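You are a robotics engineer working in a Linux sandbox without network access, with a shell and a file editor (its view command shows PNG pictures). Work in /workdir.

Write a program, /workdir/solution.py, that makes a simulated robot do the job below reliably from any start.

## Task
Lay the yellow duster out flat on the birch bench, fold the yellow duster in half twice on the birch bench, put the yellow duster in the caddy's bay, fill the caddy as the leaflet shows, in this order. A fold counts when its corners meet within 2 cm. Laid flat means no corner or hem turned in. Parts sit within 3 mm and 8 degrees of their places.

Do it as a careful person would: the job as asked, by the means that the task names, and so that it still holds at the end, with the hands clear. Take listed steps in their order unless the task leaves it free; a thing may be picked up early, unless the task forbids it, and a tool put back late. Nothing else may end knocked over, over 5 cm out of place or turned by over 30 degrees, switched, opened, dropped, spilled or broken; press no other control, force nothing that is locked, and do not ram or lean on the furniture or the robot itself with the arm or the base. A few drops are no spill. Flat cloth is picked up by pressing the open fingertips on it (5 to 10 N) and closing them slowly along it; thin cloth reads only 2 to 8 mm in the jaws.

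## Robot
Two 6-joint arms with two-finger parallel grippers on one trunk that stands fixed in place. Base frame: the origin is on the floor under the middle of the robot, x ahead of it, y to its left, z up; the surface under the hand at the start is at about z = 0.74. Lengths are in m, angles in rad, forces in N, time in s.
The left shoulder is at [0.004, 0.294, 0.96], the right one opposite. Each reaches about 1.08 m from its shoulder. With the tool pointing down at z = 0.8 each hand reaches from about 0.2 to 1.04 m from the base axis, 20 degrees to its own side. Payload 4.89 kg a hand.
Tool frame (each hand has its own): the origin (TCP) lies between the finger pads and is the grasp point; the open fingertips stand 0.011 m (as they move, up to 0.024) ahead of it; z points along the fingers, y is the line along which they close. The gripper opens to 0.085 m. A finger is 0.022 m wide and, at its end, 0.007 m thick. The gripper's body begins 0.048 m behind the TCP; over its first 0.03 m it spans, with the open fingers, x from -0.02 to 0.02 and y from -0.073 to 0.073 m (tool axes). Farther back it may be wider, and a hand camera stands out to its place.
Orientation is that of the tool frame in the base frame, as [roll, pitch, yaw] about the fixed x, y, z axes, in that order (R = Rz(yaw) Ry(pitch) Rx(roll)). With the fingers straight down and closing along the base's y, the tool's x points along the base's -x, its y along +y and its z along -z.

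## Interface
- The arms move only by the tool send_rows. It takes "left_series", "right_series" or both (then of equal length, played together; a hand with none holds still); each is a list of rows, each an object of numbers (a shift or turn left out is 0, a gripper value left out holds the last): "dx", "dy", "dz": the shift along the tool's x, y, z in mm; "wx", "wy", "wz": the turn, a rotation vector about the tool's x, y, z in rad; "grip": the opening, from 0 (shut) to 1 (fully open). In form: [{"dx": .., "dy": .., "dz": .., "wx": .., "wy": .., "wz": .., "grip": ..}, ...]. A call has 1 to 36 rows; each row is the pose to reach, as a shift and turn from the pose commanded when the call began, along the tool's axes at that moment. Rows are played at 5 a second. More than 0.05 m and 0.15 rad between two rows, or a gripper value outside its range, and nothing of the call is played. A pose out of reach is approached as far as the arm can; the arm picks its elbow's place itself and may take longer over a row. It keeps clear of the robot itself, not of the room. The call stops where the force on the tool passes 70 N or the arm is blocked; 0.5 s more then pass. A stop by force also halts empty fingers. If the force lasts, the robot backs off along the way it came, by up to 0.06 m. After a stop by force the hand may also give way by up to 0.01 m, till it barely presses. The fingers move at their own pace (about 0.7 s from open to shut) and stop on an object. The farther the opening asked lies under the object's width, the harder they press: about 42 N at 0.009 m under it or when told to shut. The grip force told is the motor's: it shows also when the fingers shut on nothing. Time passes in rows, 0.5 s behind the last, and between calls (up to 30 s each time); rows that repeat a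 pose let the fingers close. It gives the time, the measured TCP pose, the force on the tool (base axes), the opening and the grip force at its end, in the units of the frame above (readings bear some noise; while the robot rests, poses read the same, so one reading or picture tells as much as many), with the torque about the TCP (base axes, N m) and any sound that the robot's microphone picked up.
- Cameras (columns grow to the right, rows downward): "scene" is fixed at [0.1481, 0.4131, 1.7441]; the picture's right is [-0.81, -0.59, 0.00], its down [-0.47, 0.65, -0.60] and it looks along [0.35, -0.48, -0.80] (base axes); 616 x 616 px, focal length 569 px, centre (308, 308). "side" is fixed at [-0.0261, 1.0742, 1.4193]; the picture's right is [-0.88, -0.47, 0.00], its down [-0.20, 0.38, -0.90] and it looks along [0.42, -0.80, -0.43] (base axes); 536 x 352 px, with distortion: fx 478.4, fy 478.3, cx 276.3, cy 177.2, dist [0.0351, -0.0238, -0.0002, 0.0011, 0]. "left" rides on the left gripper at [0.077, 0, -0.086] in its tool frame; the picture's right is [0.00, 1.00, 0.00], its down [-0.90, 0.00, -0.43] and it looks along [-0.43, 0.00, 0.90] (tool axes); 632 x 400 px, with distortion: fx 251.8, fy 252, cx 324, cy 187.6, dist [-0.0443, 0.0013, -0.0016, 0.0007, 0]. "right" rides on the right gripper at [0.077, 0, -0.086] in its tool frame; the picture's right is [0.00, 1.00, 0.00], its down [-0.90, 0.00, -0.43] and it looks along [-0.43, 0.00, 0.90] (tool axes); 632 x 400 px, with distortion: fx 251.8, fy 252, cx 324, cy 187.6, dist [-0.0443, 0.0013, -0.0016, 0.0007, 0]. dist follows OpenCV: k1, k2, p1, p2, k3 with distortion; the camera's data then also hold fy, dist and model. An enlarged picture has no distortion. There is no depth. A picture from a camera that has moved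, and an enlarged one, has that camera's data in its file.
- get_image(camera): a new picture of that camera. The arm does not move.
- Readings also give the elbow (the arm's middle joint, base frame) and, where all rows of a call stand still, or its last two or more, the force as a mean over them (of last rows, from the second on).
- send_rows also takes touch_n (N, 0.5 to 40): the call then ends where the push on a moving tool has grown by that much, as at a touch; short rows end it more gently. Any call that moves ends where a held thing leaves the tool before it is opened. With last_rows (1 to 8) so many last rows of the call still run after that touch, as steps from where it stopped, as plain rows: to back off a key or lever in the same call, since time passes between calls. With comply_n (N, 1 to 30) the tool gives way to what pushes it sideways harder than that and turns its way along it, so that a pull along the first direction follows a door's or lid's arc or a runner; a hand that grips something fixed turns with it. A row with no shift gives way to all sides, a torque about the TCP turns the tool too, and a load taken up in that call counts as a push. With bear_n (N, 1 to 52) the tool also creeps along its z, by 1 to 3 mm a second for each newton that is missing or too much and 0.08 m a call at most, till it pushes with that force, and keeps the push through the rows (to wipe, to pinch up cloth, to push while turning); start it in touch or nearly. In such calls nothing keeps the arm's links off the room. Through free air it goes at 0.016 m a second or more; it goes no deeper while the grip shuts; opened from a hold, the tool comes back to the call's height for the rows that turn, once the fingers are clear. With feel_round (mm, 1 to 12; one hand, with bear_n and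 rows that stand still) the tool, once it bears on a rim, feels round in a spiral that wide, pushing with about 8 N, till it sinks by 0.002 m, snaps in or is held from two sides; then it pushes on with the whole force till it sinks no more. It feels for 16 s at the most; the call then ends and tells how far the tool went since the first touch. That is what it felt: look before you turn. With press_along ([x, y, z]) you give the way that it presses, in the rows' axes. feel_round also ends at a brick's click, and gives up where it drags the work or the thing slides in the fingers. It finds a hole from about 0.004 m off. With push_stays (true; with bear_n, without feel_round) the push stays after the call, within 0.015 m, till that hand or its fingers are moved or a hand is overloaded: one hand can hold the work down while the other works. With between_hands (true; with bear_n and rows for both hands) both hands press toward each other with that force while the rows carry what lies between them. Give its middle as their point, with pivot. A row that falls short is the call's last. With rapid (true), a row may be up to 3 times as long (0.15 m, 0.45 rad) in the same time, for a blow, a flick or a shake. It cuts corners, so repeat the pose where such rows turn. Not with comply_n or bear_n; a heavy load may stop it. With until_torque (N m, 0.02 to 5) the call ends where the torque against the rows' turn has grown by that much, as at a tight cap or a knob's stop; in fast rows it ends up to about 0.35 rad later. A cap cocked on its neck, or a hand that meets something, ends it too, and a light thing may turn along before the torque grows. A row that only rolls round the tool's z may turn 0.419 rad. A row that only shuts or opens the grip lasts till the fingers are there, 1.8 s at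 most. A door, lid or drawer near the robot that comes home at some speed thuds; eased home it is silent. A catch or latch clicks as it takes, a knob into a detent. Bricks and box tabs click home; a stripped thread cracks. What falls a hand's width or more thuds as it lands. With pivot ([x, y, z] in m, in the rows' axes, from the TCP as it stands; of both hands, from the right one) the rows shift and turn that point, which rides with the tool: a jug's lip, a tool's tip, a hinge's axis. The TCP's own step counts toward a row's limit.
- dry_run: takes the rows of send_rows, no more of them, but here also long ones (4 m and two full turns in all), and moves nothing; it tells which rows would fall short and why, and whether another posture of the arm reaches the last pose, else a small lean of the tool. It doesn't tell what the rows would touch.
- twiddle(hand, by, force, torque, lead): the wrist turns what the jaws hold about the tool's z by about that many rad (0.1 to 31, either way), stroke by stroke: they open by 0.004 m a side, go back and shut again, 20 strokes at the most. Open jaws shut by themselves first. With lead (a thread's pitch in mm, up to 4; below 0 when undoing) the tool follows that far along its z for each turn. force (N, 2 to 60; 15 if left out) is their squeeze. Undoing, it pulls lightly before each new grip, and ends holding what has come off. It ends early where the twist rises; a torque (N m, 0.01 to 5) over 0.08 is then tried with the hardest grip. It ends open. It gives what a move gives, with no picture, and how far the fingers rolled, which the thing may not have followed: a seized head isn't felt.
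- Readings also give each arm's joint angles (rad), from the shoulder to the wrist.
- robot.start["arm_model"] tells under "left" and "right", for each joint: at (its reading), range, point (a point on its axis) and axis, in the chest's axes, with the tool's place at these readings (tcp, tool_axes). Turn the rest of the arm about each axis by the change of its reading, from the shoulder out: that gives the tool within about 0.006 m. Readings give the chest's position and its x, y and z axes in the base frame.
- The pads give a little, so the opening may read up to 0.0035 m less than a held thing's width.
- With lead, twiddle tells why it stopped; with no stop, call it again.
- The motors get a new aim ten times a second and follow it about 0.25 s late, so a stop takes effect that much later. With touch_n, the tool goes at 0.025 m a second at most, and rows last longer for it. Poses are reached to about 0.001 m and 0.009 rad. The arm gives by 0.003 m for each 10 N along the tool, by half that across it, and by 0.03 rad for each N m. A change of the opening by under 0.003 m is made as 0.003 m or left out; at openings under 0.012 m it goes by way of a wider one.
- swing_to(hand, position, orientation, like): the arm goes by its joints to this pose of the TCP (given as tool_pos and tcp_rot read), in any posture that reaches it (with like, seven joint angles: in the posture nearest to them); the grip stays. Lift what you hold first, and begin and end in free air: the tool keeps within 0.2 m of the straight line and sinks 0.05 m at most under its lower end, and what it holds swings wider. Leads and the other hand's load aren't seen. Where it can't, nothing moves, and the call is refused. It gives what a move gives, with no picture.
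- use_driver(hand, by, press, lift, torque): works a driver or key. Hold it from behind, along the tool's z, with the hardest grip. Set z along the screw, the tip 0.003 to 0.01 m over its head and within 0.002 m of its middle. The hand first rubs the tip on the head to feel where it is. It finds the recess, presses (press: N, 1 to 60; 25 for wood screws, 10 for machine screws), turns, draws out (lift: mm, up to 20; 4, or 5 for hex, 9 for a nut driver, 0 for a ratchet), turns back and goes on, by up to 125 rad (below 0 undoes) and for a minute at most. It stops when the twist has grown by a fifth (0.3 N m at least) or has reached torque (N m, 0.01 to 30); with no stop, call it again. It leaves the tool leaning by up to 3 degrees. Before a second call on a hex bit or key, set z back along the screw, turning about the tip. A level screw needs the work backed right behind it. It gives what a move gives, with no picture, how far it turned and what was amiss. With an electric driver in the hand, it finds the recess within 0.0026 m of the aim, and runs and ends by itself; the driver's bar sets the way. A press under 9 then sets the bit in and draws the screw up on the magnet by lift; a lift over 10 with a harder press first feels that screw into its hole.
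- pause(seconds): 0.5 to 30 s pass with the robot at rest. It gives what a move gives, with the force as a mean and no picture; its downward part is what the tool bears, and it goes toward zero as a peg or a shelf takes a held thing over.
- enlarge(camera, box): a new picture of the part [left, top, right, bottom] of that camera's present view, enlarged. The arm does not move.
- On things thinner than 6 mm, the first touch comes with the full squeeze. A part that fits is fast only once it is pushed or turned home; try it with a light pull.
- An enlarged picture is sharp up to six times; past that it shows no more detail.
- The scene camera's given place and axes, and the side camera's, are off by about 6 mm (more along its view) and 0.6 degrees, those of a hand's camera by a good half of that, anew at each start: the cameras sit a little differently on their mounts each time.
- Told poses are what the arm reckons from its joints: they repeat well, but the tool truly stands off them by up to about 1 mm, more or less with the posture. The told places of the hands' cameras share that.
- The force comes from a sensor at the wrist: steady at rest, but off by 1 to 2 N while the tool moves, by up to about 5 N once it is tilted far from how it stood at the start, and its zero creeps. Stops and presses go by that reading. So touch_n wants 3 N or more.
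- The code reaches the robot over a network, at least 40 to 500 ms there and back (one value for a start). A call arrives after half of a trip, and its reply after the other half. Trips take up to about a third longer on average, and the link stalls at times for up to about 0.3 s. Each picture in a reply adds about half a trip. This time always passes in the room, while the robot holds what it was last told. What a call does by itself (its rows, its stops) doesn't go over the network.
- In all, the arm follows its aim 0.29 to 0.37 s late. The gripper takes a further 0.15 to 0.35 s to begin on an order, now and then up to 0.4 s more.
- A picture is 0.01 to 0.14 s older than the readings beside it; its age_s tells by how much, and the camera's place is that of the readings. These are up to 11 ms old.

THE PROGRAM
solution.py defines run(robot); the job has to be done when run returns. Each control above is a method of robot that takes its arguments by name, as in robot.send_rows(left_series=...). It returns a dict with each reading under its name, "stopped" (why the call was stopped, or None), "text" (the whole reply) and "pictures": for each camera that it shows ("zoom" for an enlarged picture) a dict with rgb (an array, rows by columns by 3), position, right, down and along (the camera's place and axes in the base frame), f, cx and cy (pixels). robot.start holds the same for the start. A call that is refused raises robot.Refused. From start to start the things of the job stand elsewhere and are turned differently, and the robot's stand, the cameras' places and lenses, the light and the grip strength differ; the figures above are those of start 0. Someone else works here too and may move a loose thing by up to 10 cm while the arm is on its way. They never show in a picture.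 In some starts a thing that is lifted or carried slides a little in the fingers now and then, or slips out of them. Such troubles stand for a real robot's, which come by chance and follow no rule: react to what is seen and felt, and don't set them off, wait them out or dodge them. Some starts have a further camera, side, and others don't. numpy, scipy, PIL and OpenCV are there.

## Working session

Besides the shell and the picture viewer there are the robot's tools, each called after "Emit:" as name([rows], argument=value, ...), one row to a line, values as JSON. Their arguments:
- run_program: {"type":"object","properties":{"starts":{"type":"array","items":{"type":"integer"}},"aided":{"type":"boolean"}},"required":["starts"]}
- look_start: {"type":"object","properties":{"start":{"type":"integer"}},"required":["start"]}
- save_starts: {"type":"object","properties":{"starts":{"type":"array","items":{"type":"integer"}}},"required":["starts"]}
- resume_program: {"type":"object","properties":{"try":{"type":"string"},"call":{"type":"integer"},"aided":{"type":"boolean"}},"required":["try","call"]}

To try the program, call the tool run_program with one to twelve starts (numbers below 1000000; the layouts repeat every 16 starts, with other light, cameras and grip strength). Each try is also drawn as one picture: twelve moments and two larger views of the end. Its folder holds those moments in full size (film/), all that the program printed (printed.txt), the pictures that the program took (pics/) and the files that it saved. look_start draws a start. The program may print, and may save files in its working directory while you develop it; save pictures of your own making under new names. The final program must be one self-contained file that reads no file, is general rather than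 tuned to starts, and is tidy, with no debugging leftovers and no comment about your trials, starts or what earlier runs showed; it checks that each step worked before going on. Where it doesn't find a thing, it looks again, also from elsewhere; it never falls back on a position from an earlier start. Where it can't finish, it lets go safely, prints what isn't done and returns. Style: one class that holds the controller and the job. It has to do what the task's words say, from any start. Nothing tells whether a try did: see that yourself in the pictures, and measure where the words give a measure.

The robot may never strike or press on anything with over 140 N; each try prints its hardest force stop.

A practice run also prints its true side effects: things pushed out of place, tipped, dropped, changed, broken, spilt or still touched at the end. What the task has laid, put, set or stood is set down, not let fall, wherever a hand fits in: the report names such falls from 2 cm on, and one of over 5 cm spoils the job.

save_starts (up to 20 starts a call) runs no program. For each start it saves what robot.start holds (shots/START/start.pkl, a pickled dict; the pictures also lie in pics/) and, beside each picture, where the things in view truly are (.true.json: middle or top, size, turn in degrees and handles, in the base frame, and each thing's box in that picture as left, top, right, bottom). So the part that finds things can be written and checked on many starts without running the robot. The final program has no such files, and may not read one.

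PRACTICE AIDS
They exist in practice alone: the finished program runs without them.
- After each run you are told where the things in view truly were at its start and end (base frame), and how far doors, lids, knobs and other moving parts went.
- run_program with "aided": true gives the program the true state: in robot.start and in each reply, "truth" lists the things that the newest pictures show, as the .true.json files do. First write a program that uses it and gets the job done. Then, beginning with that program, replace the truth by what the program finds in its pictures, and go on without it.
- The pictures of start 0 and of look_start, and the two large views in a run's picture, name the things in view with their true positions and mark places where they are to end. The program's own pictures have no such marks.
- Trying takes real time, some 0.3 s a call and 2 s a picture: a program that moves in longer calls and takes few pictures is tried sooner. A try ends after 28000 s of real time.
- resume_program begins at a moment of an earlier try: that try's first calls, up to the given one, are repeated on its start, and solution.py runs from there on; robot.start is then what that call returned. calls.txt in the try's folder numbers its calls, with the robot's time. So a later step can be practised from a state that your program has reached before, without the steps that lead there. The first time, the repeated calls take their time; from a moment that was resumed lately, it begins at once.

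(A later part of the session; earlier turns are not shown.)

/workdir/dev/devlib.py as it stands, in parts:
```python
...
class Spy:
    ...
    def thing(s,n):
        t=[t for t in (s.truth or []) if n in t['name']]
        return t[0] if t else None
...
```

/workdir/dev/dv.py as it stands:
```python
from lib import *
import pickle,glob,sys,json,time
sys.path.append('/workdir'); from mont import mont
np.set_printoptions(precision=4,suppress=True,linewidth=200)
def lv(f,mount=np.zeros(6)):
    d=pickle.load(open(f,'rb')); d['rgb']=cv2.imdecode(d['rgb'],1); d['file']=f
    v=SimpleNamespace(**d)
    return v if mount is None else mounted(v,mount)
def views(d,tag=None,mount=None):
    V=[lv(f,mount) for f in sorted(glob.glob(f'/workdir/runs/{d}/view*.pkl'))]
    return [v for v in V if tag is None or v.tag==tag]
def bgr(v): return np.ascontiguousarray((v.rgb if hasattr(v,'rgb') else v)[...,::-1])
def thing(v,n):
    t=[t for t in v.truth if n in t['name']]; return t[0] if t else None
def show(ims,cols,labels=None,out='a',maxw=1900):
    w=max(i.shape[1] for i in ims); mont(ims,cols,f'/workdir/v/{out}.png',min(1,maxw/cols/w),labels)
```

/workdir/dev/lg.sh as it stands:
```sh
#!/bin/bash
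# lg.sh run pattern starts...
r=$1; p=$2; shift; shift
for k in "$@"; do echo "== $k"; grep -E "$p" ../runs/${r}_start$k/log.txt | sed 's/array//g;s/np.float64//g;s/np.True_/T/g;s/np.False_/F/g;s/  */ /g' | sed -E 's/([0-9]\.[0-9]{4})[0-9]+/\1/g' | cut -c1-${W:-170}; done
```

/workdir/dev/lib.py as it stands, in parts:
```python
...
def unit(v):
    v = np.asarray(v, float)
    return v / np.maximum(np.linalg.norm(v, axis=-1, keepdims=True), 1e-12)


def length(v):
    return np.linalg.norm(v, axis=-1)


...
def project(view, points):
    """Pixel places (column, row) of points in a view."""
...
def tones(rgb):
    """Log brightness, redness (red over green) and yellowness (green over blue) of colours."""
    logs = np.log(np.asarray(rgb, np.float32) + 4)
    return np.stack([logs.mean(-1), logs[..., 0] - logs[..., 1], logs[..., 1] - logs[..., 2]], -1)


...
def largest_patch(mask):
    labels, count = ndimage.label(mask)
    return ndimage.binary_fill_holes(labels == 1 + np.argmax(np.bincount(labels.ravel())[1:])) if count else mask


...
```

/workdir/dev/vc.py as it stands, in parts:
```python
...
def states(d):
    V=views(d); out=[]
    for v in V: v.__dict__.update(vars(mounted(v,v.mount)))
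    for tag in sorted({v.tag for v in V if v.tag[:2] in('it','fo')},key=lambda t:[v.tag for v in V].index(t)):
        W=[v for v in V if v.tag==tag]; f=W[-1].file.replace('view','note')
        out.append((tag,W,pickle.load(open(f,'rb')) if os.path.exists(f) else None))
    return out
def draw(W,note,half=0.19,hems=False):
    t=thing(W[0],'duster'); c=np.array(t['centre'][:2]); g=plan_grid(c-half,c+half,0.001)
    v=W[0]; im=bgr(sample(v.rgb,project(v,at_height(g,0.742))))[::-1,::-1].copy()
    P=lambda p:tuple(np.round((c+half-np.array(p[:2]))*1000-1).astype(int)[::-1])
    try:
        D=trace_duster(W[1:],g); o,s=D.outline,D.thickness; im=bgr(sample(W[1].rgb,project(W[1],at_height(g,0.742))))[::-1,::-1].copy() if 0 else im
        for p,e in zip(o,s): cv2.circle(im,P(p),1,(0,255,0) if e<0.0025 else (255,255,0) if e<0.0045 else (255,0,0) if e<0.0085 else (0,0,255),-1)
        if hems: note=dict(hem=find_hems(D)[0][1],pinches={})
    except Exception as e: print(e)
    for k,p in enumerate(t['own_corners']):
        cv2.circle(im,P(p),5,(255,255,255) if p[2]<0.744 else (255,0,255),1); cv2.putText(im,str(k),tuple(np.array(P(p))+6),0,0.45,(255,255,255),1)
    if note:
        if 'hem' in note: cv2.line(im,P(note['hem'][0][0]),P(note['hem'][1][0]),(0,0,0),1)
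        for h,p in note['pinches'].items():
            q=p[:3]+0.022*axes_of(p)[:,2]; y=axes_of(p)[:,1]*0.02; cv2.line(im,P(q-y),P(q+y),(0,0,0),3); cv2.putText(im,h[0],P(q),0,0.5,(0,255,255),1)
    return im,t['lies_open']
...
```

```bash
cd /workdir/dev; sed -i 's/trace_duster(W\[1:\],g)/trace_duster(W[-4:],g,0.74)/; s/if not t or t\[.own_corners.\]==last: continue/if not t: continue/' vc.py; python3 vc.py 7 016_start21 016_start17 2>&1 | tail -5; W=150 ./lg.sh 016 'pinched|stretch|plan|!|ERR|Error' 21 17 | cut -d']' -f2- | awk '{printf "%s%s", $0, (/plan/||/pinched/)?" ;":"\n"}' | sed 's/! send_rows ..stopped in row [0-9]* (.* hand): the force on the tool changed.*//' | cut -c1-230
```

```text
== 21
 plan cost 0.3743 splay {'left': 0, 'right': 0.45} first 1.0304 line 1.5707 drag -1.1102e-16 [0.6785 0.318 0.746 ] ; pinched [0.0029, 0.0081] ; ! send_rows ['stopped in row 4 (right hand): the held thing left the tool; the command
 plan cost 0.9979 splay {'left': 0.25, 'right': 0.6} first -0.2431 line 1.5707 drag 3.1415 [0.4985 0.318 0.746 ] ; pinched [0.0064, 0.0087] ; ! send_rows ['stopped in row 4 (left hand): the held thing left the tool; the commanded 
 plan cost 0.2803 splay {'left': 0, 'right': 0.25} first -0.1242 line 1.5707 drag -1.1102e-16 [0.6785 0.318 0.746 ] ; pinched [0.0081, 0.002] ; stretch 0.1808 0.3158 0.2148 [ 0.1 -2.2 -0.1] [ 0. 1.5 -0.1]
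 plan cost -0.2735 splay {'left': 0, 'right': 0.6} first 1.5694 line 1.5707 drag 3.1415 [0.4985 0.318 0.746 ] ; pinched [0.0104, 0.0067] ; ! send_rows ['stopped in row 4 (right hand): the held thing left the tool; the commanded po
 plan cost 0.1626 splay {'left': 0, 'right': 0} first 0 line 0.5422 drag 3.1415 [0.4985 0.318 0.746 ] ; pinched [0.0084] ; plan cost 0.4298 splay {'left': 0, 'right': 0.45} first -0.1191 line 1.5707 drag -1.1102e-16 [0.6785 0.318 
 plan cost 0.4890 splay {'left': 0.25, 'right': 0} first -0.2245 line 1.5707 drag -1.1102e-16 [0.6785 0.318 0.746 ] ; pinched [0.0023, 0.002] ; stretch 0.1456 0.3256 0.1670 [ 0.1 -1.9 0.1] [-0.4 2. 0. ]
 plan cost -0.3098 splay {'left': 0, 'right': 0.25} first 1.4876 line 1.5707 drag -1.1102e-16 [0.6785 0.318 0.746 ] ; pinched [0.0099, 0.002] ; stretch 0.1520 0.3170 0.1676 [ 0.6 -2.7 -0.4] [-0.2 2.3 0.1]
 plan cost 0.2319 splay {'left': 0, 'right': 0.25} first 0.1070 line 1.5707 drag -1.1102e-16 [0.6785 0.318 0.746 ] ; pinched [0.0061, 0.0081] ; stretch 0.1894 0.2944 0.2136 [ 0.5 -2.1 0.3] [-0.4 2.8 0.3]
 plan cost -0.3164 splay {'left': 0, 'right': 0.25} first 1.5531 line 1.5707 drag -1.1102e-16 [0.6785 0.318 0.746 ] ; pinched [0.0029, 0.0023] ; stretch 0.1970 0.2270 0.2084 [ 0.1 -2.5 0.1] [-1.3 2.5 0.1]
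 plan cost 0.1956 splay {'left': 0, 'right': 0.25} first -0.0819 line 1.5707 drag -1.1102e-16 [0.6785 0.318 0.746 ] ; pinched [0.0032, 0.002] ; stretch 0.2006 0.3056 0.2182 [-0.2 -2.1 0.3] [-0.7 2.7 0.3]
 plan cost -0.3176 splay {'left': 0, 'right': 0.25} first 1.5827 line 1.5707 drag -1.1102e-16 [0.6785 0.318 0.746 ] ; pinched [0.0032, 0.0084] ; stretch 0.2098 0.2998 0.2245 [-0.4 -1.6 -0.2] [-0.9 2.3 0.4]
== 17
 plan cost 0.8125 splay {'left': 0, 'right': 0.6} first -0.0483 line 1.5707 drag -1.1102e-16 [0.6725 0.2675 0.746 ] ; pinched [0.0023, 0.002] ; stretch 0.0536 0.2786 0.0724 [-0.3 -2.1 -0.5] [-0.4 0.9 -1.8]
 plan cost 0.1460 splay {'left': 0, 'right': 0.25} first 0.0342 line 1.5707 drag -1.1102e-16 [0.6725 0.2675 0.746 ] ; pinched [0.0049, 0.0023] ; stretch 0.2030 0.3380 0.2149 [-0.1 -2.9 -0.2] [-0.6 1. -1. ]
 plan cost 0.6954 splay {'left': 0, 'right': 0.45} first -0.0065 line 1.5707 drag 3.1415 [0.4925 0.2675 0.746 ] ; pinched [0.0076, 0.0079] ; stretch 0.1615 0.2815 0.1986 [-0.1 -2.4 -0.5] [-0.6 0.8 -1.2]
 plan cost -0.3085 splay {'left': 0, 'right': 0} first 1.4705 line 1.5707 drag -1.1102e-16 [0.6725 0.2675 0.746 ] ; pinched [0.002, 0.0095] ; stretch 0.1875 0.3525 0.2131 [-0.1 -3.3 -0.7] [ 0. 1.9 -0.2]
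 plan cost -0.3004 splay {'left': 0, 'right': 0.45} first 1.6683 line 1.5707 drag 3.1415 [0.4925 0.2675 0.746 ] ; pinched [0.0079, 0.0032] ; stretch 0.1720 0.2770 0.2103 [-1.4 -2. -0.1] [-0.8 1.4 -1.5]
 plan cost 0.2319 splay {'left': 0, 'right': 0.25} first -0.0399 line 1.5707 drag -1.1102e-16 [0.6725 0.2675 0.746 ] ; pinched [0.002, 0.0056] ; stretch 0.1932 0.3432 0.2113 [ 0.4 -3. -0.6] [ 0. 1.2 -0.7]
 plan cost 0.1567 splay {'left': 0, 'right': 0.45} first -0.0141 line 1.5707 drag 3.1415 [0.4925 0.2675 0.746 ] ; pinched [0.0043, 0.002] ; stretch 0.2019 0.3219 0.2380 [-0.3 -1.1 -1.1] [-0.2 0.6 -1.3]
 plan cost 0.1190 splay {'left': 0, 'right': 0.45} first 0.0381 line 1.5707 drag 3.1415 [0.4925 0.2675 0.746 ] ; pinched [0.0101, 0.0101] ; stretch 0.2068 0.3268 0.2312 [ 0. -3.1 -0.8] [-0.4 1.5 -1.4]
 plan cost -0.3088 splay {'left': 0, 'right': 0.45} first 1.5508 line 1.5707 drag 3.1415 [0.4925 0.2675 0.746 ] ; pinched [0.002, 0.0101] ; stretch 0.2151 0.3201 0.2288 [-0.4 -2.7 -0.1] [-0.2 1.4 -1.8]
 plan cost 1.8887 splay {'left': 0, 'right': 0} first 1.5636 line 1.5707 drag 0.0 [0.573 0.2675 0.752 ] ; pinched [0.0023, 0.0049] ; stretch 0.2196 0.3546 0.2272 [-0.3 -2.4 -1.2] [0.1 1.6 0. ]
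 plan cost -0.3036 splay {'left': 0, 'right': 0.45} first 1.6823 line 1.5707 drag 3.1415 [0.4925 0.2675 0.746 ] ; pinched [0.0092, 0.0052] ; stretch 0.2157 0.3057 0.2293 [-0.3 -3.4 -0.1] [-0.1 1.1 -1.1]
 plan cost -0.2452 splay {'left': 0, 'right': 0} first 1.2546 line 1.5707 drag -1.1102e-16 [0.6725 0.2675 0.746 ] ; pinched [0.0056, 0.0079] ; stretch 0.1436 0.3536 0.1720 [-1. -3. -0.4] [0. 1. 0.2]
```

View /workdir/v/a.png

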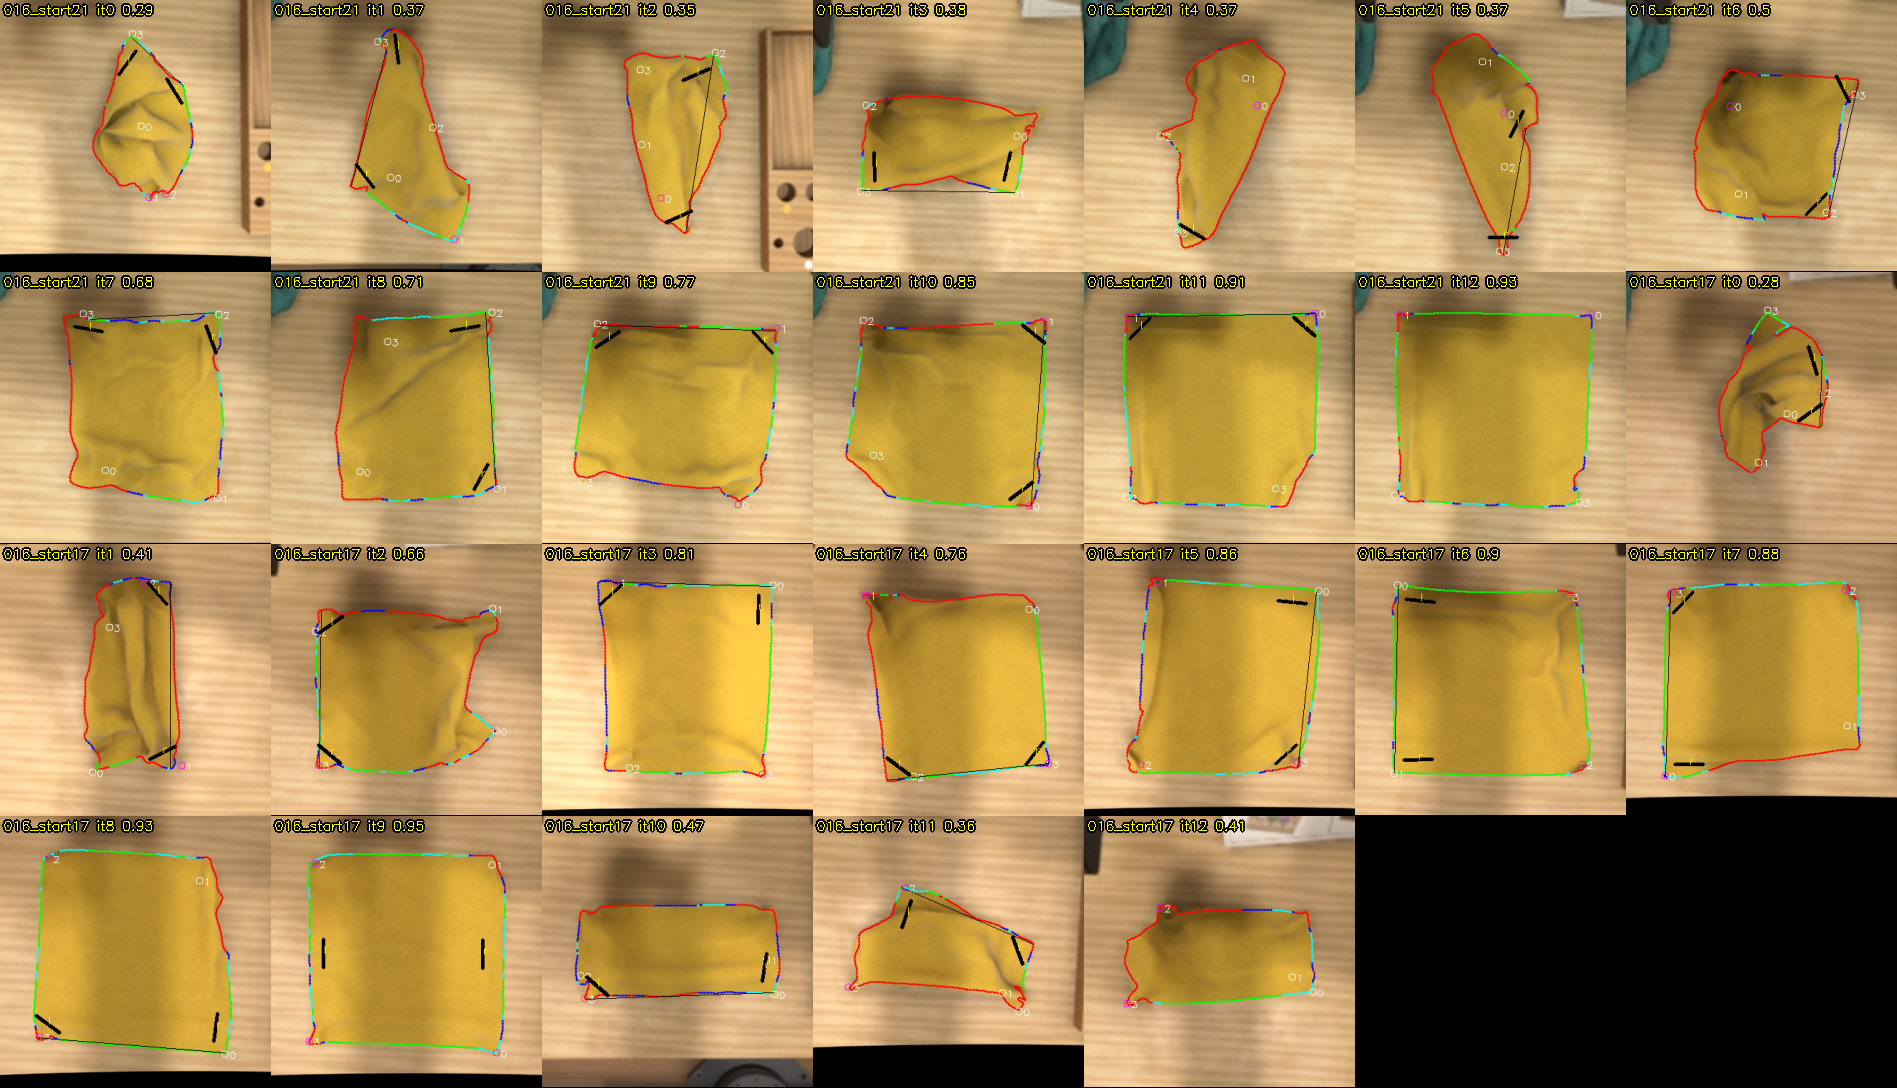

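```bash
cd /workdir/dev; cat > vz.py <<'E'
from vc import *
# vz.py run tag[:corners] ... : zoom on corners in two slanted views
ims=[];lab=[]
for a in sys.argv[1:]:
    d,tag,ks=a.split(':'); W=[w for t,w,n in states(d) if t==tag][0]; t=thing(W[-1],'duster')
    for k in map(int,ks):
        p=np.array(t['own_corners'][k]); c=np.array(t['centre']); q=p+unit(c-p)*0.015
        for v in (W[-4],W[-2]):
            u=project(v,q); im=cv2.getRectSubPix(bgr(v),(110,110),tuple(map(float,u))); im=cv2.resize(im,None,fx=2.15,fy=2.15,interpolation=cv2.INTER_CUBIC)
            ims.append(im); lab.append(f'{d[-2:]} {tag} {k} z{(p[2]-.74)*1000:.0f}')
show(ims,8,lab)
E
python3 vz.py 016_start21:it11:0123 016_start21:it12:0123 016_start17:it6:23 016_start17:it7:123 016_start17:it9:013
```

```text
(no output)
```

View /workdir/v/a.png

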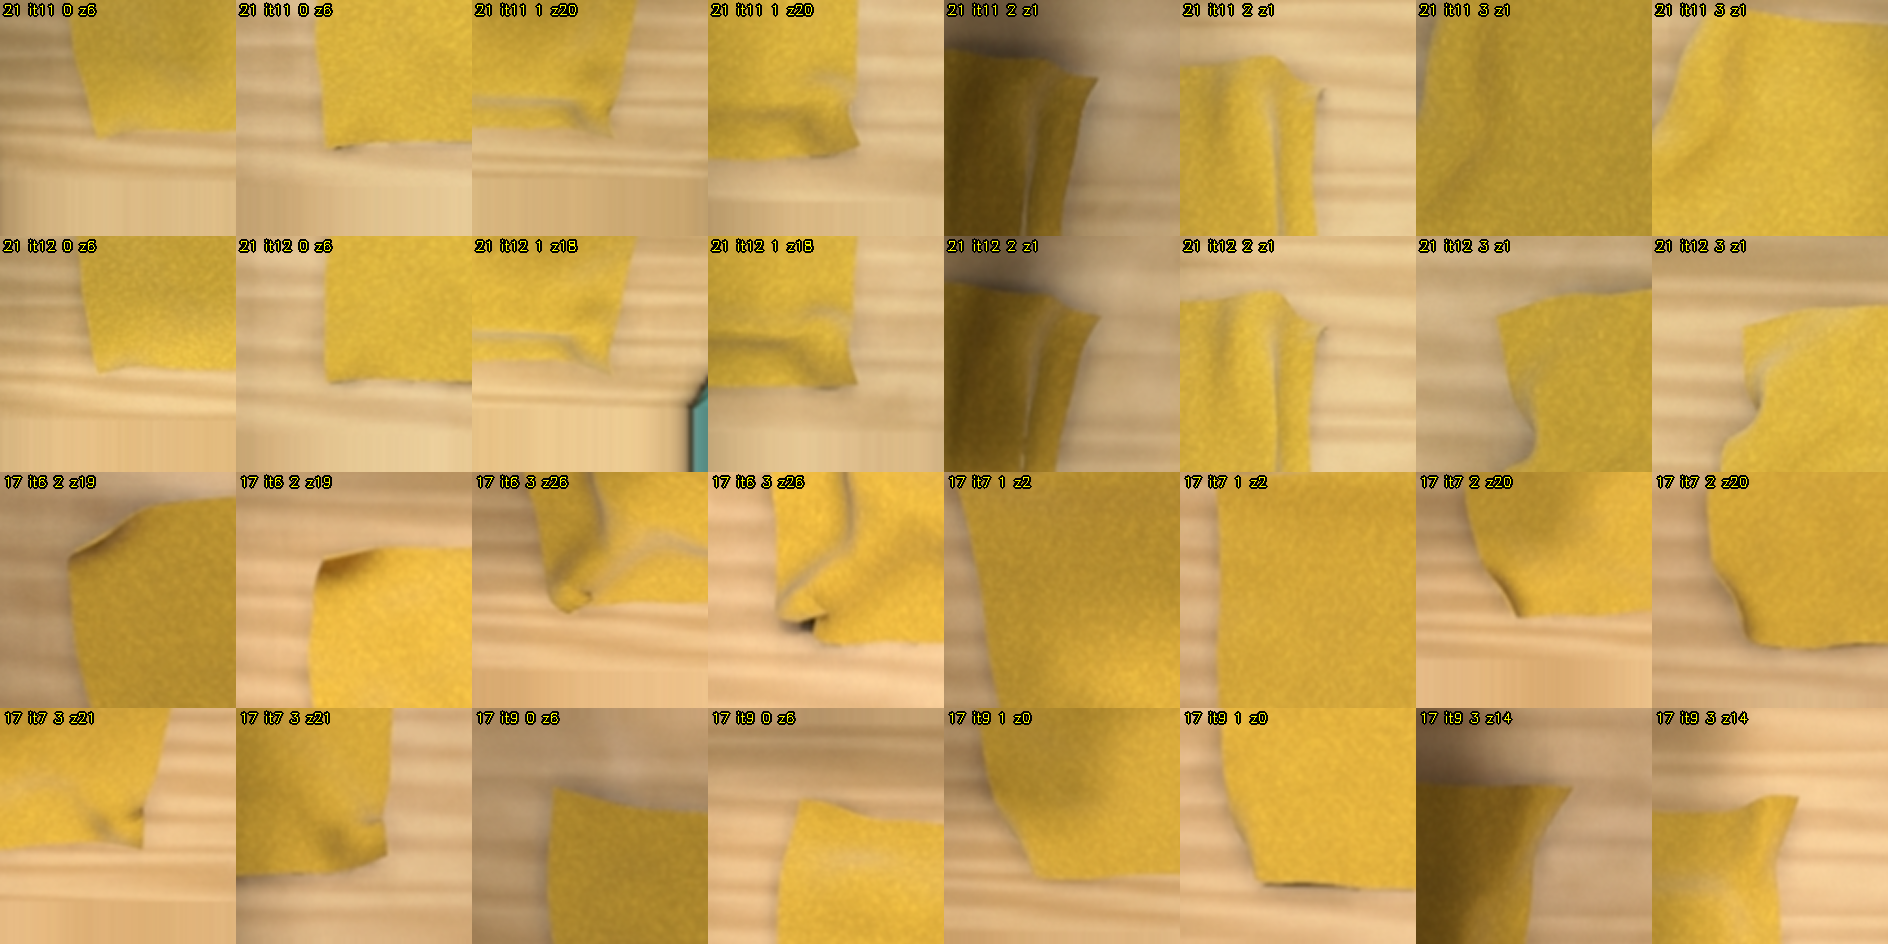

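```bash
cd /workdir/dev; python3 vc.py 9 016_start16 016_start19 016_start20 016_start24 2>&1 | tail -5; python3 - <<'E'
from dv import *
for k in (16,19,20,29):
    last=None
    for v in views('016_start%d'%k):
        t=thing(v,'finishing caddy')
        if t and (last is None or length(np.array(t['centre'])-last)>0.0015): last=np.array(t['centre']); print(k,v.tag,v.call,last,t.get('yaw'))
E
grep -h -A12 ERR ../runs/016_start29/log.txt | tail -4; grep -c 'held thing left' ../runs/016_*/log.txt
```

```text
16 survey 2 [0.479 0.053 0.754] -40.0
16 it8 210 [0.481 0.05  0.754] -41.0
19 survey 2 [ 0.576 -0.031  0.754] -92.0
19 it2 78 [ 0.575 -0.034  0.754] -91.0
20 survey 2 [0.583 0.018 0.754] -85.0
20 it1 55 [0.572 0.011 0.754] -81.0
20 it2 78 [ 0.568 -0.009  0.754] -87.0
29 survey 2 [0.532 0.035 0.754] -35.0
29 it6 164 [0.53  0.029 0.754] -35.0
  File "solution.py", line 980, in travel
    raise RuntimeError(f"the arm didn't get to its goal: {stopped or 'out of reach'}")
RuntimeError: the arm didn't get to its goal: stopped in row 4 (right hand): the arm was blocked; the commanded pose is now the measured one

../runs/016_start16/log.txt:0
../runs/016_start17/log.txt:0
../runs/016_start19/log.txt:1
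../runs/016_start20/log.txt:2
../runs/016_start21/log.txt:3
../runs/016_start24/log.txt:0
../runs/016_start26/log.txt:2
../runs/016_start29/log.txt:2
```

View /workdir/v/a.png

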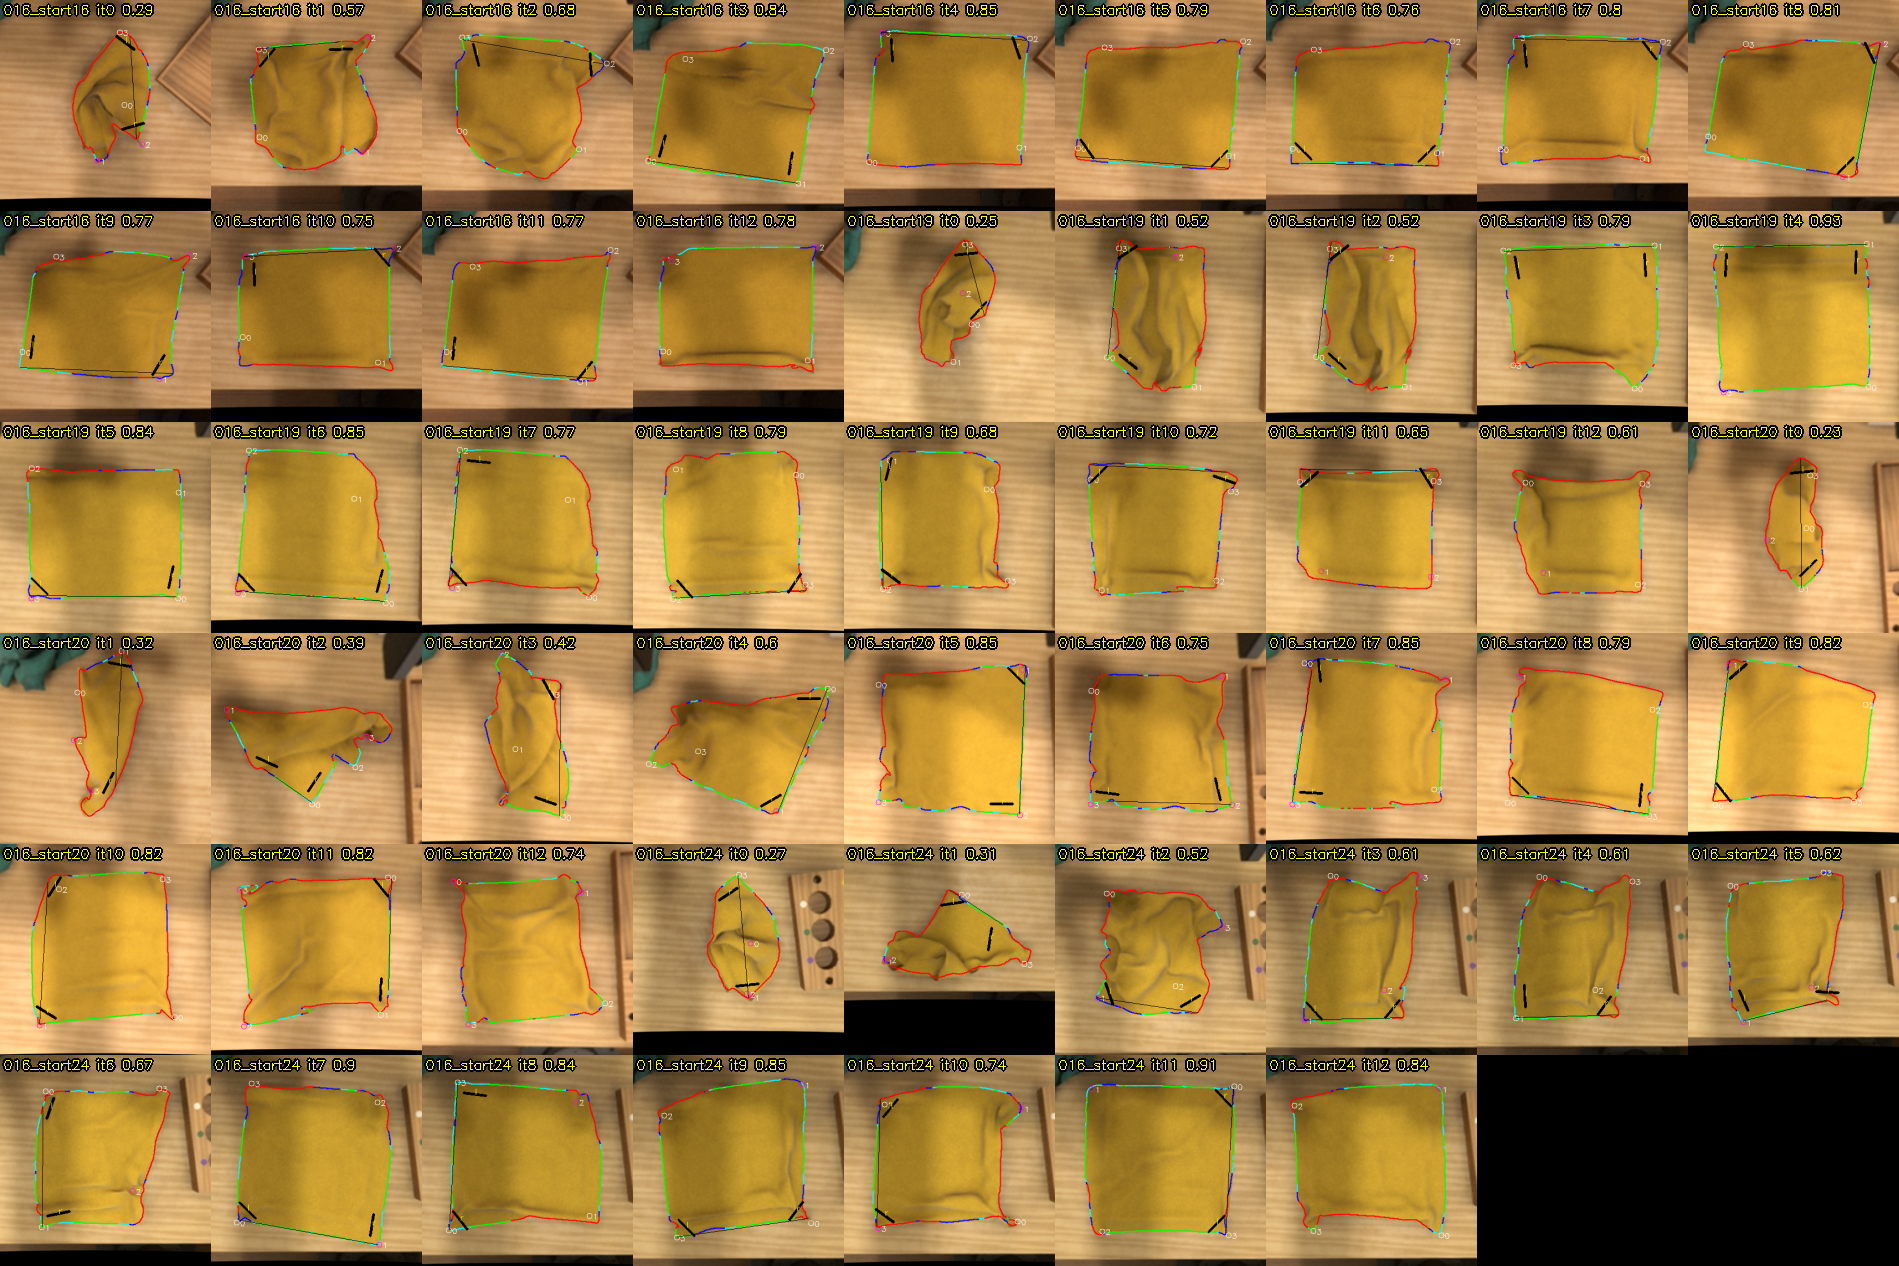

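```bash
cd /workdir/dev; python3 - <<'E'
from dv import *
import re
for k in (16,19,20,24,17,21,26,29):
    F=sorted(glob.glob(f'/workdir/runs/016_start{k}/film*_hang.jpg')); print(k,len(F),cv2.imread(F[0]).shape)
ims=[];lab=[]
for k,sl in ((16,slice(2,8)),(19,slice(2,8))):
  for kind in ('hang','laid'):
    for f in sorted(glob.glob(f'/workdir/runs/016_start{k}/film*_{kind}.jpg'))[sl]:
        im=cv2.imread(f); t=tones(im[...,::-1]); m=largest_patch((t[...,2]-t[...,1]>0.55)&(t[...,1]>0)&(im.max(-1)>40)); ys,xs=np.nonzero(m)
        c=(xs.mean(),ys.mean()-10) if len(xs) else (300,200)
        ims.append(cv2.resize(cv2.getRectSubPix(im,(190,190),c),None,fx=1.65,fy=1.65,interpolation=cv2.INTER_CUBIC)); lab.append(f'{k} '+f.split('film')[-1][:-4])
show(ims,6,lab)
E
```

```text
16 10 (352, 536, 3)
19 12 (352, 536, 3)
20 12 (352, 536, 3)
24 11 (352, 536, 3)
17 12 (352, 536, 3)
21 12 (352, 536, 3)
26 11 (352, 536, 3)
29 8 (352, 536, 3)
```

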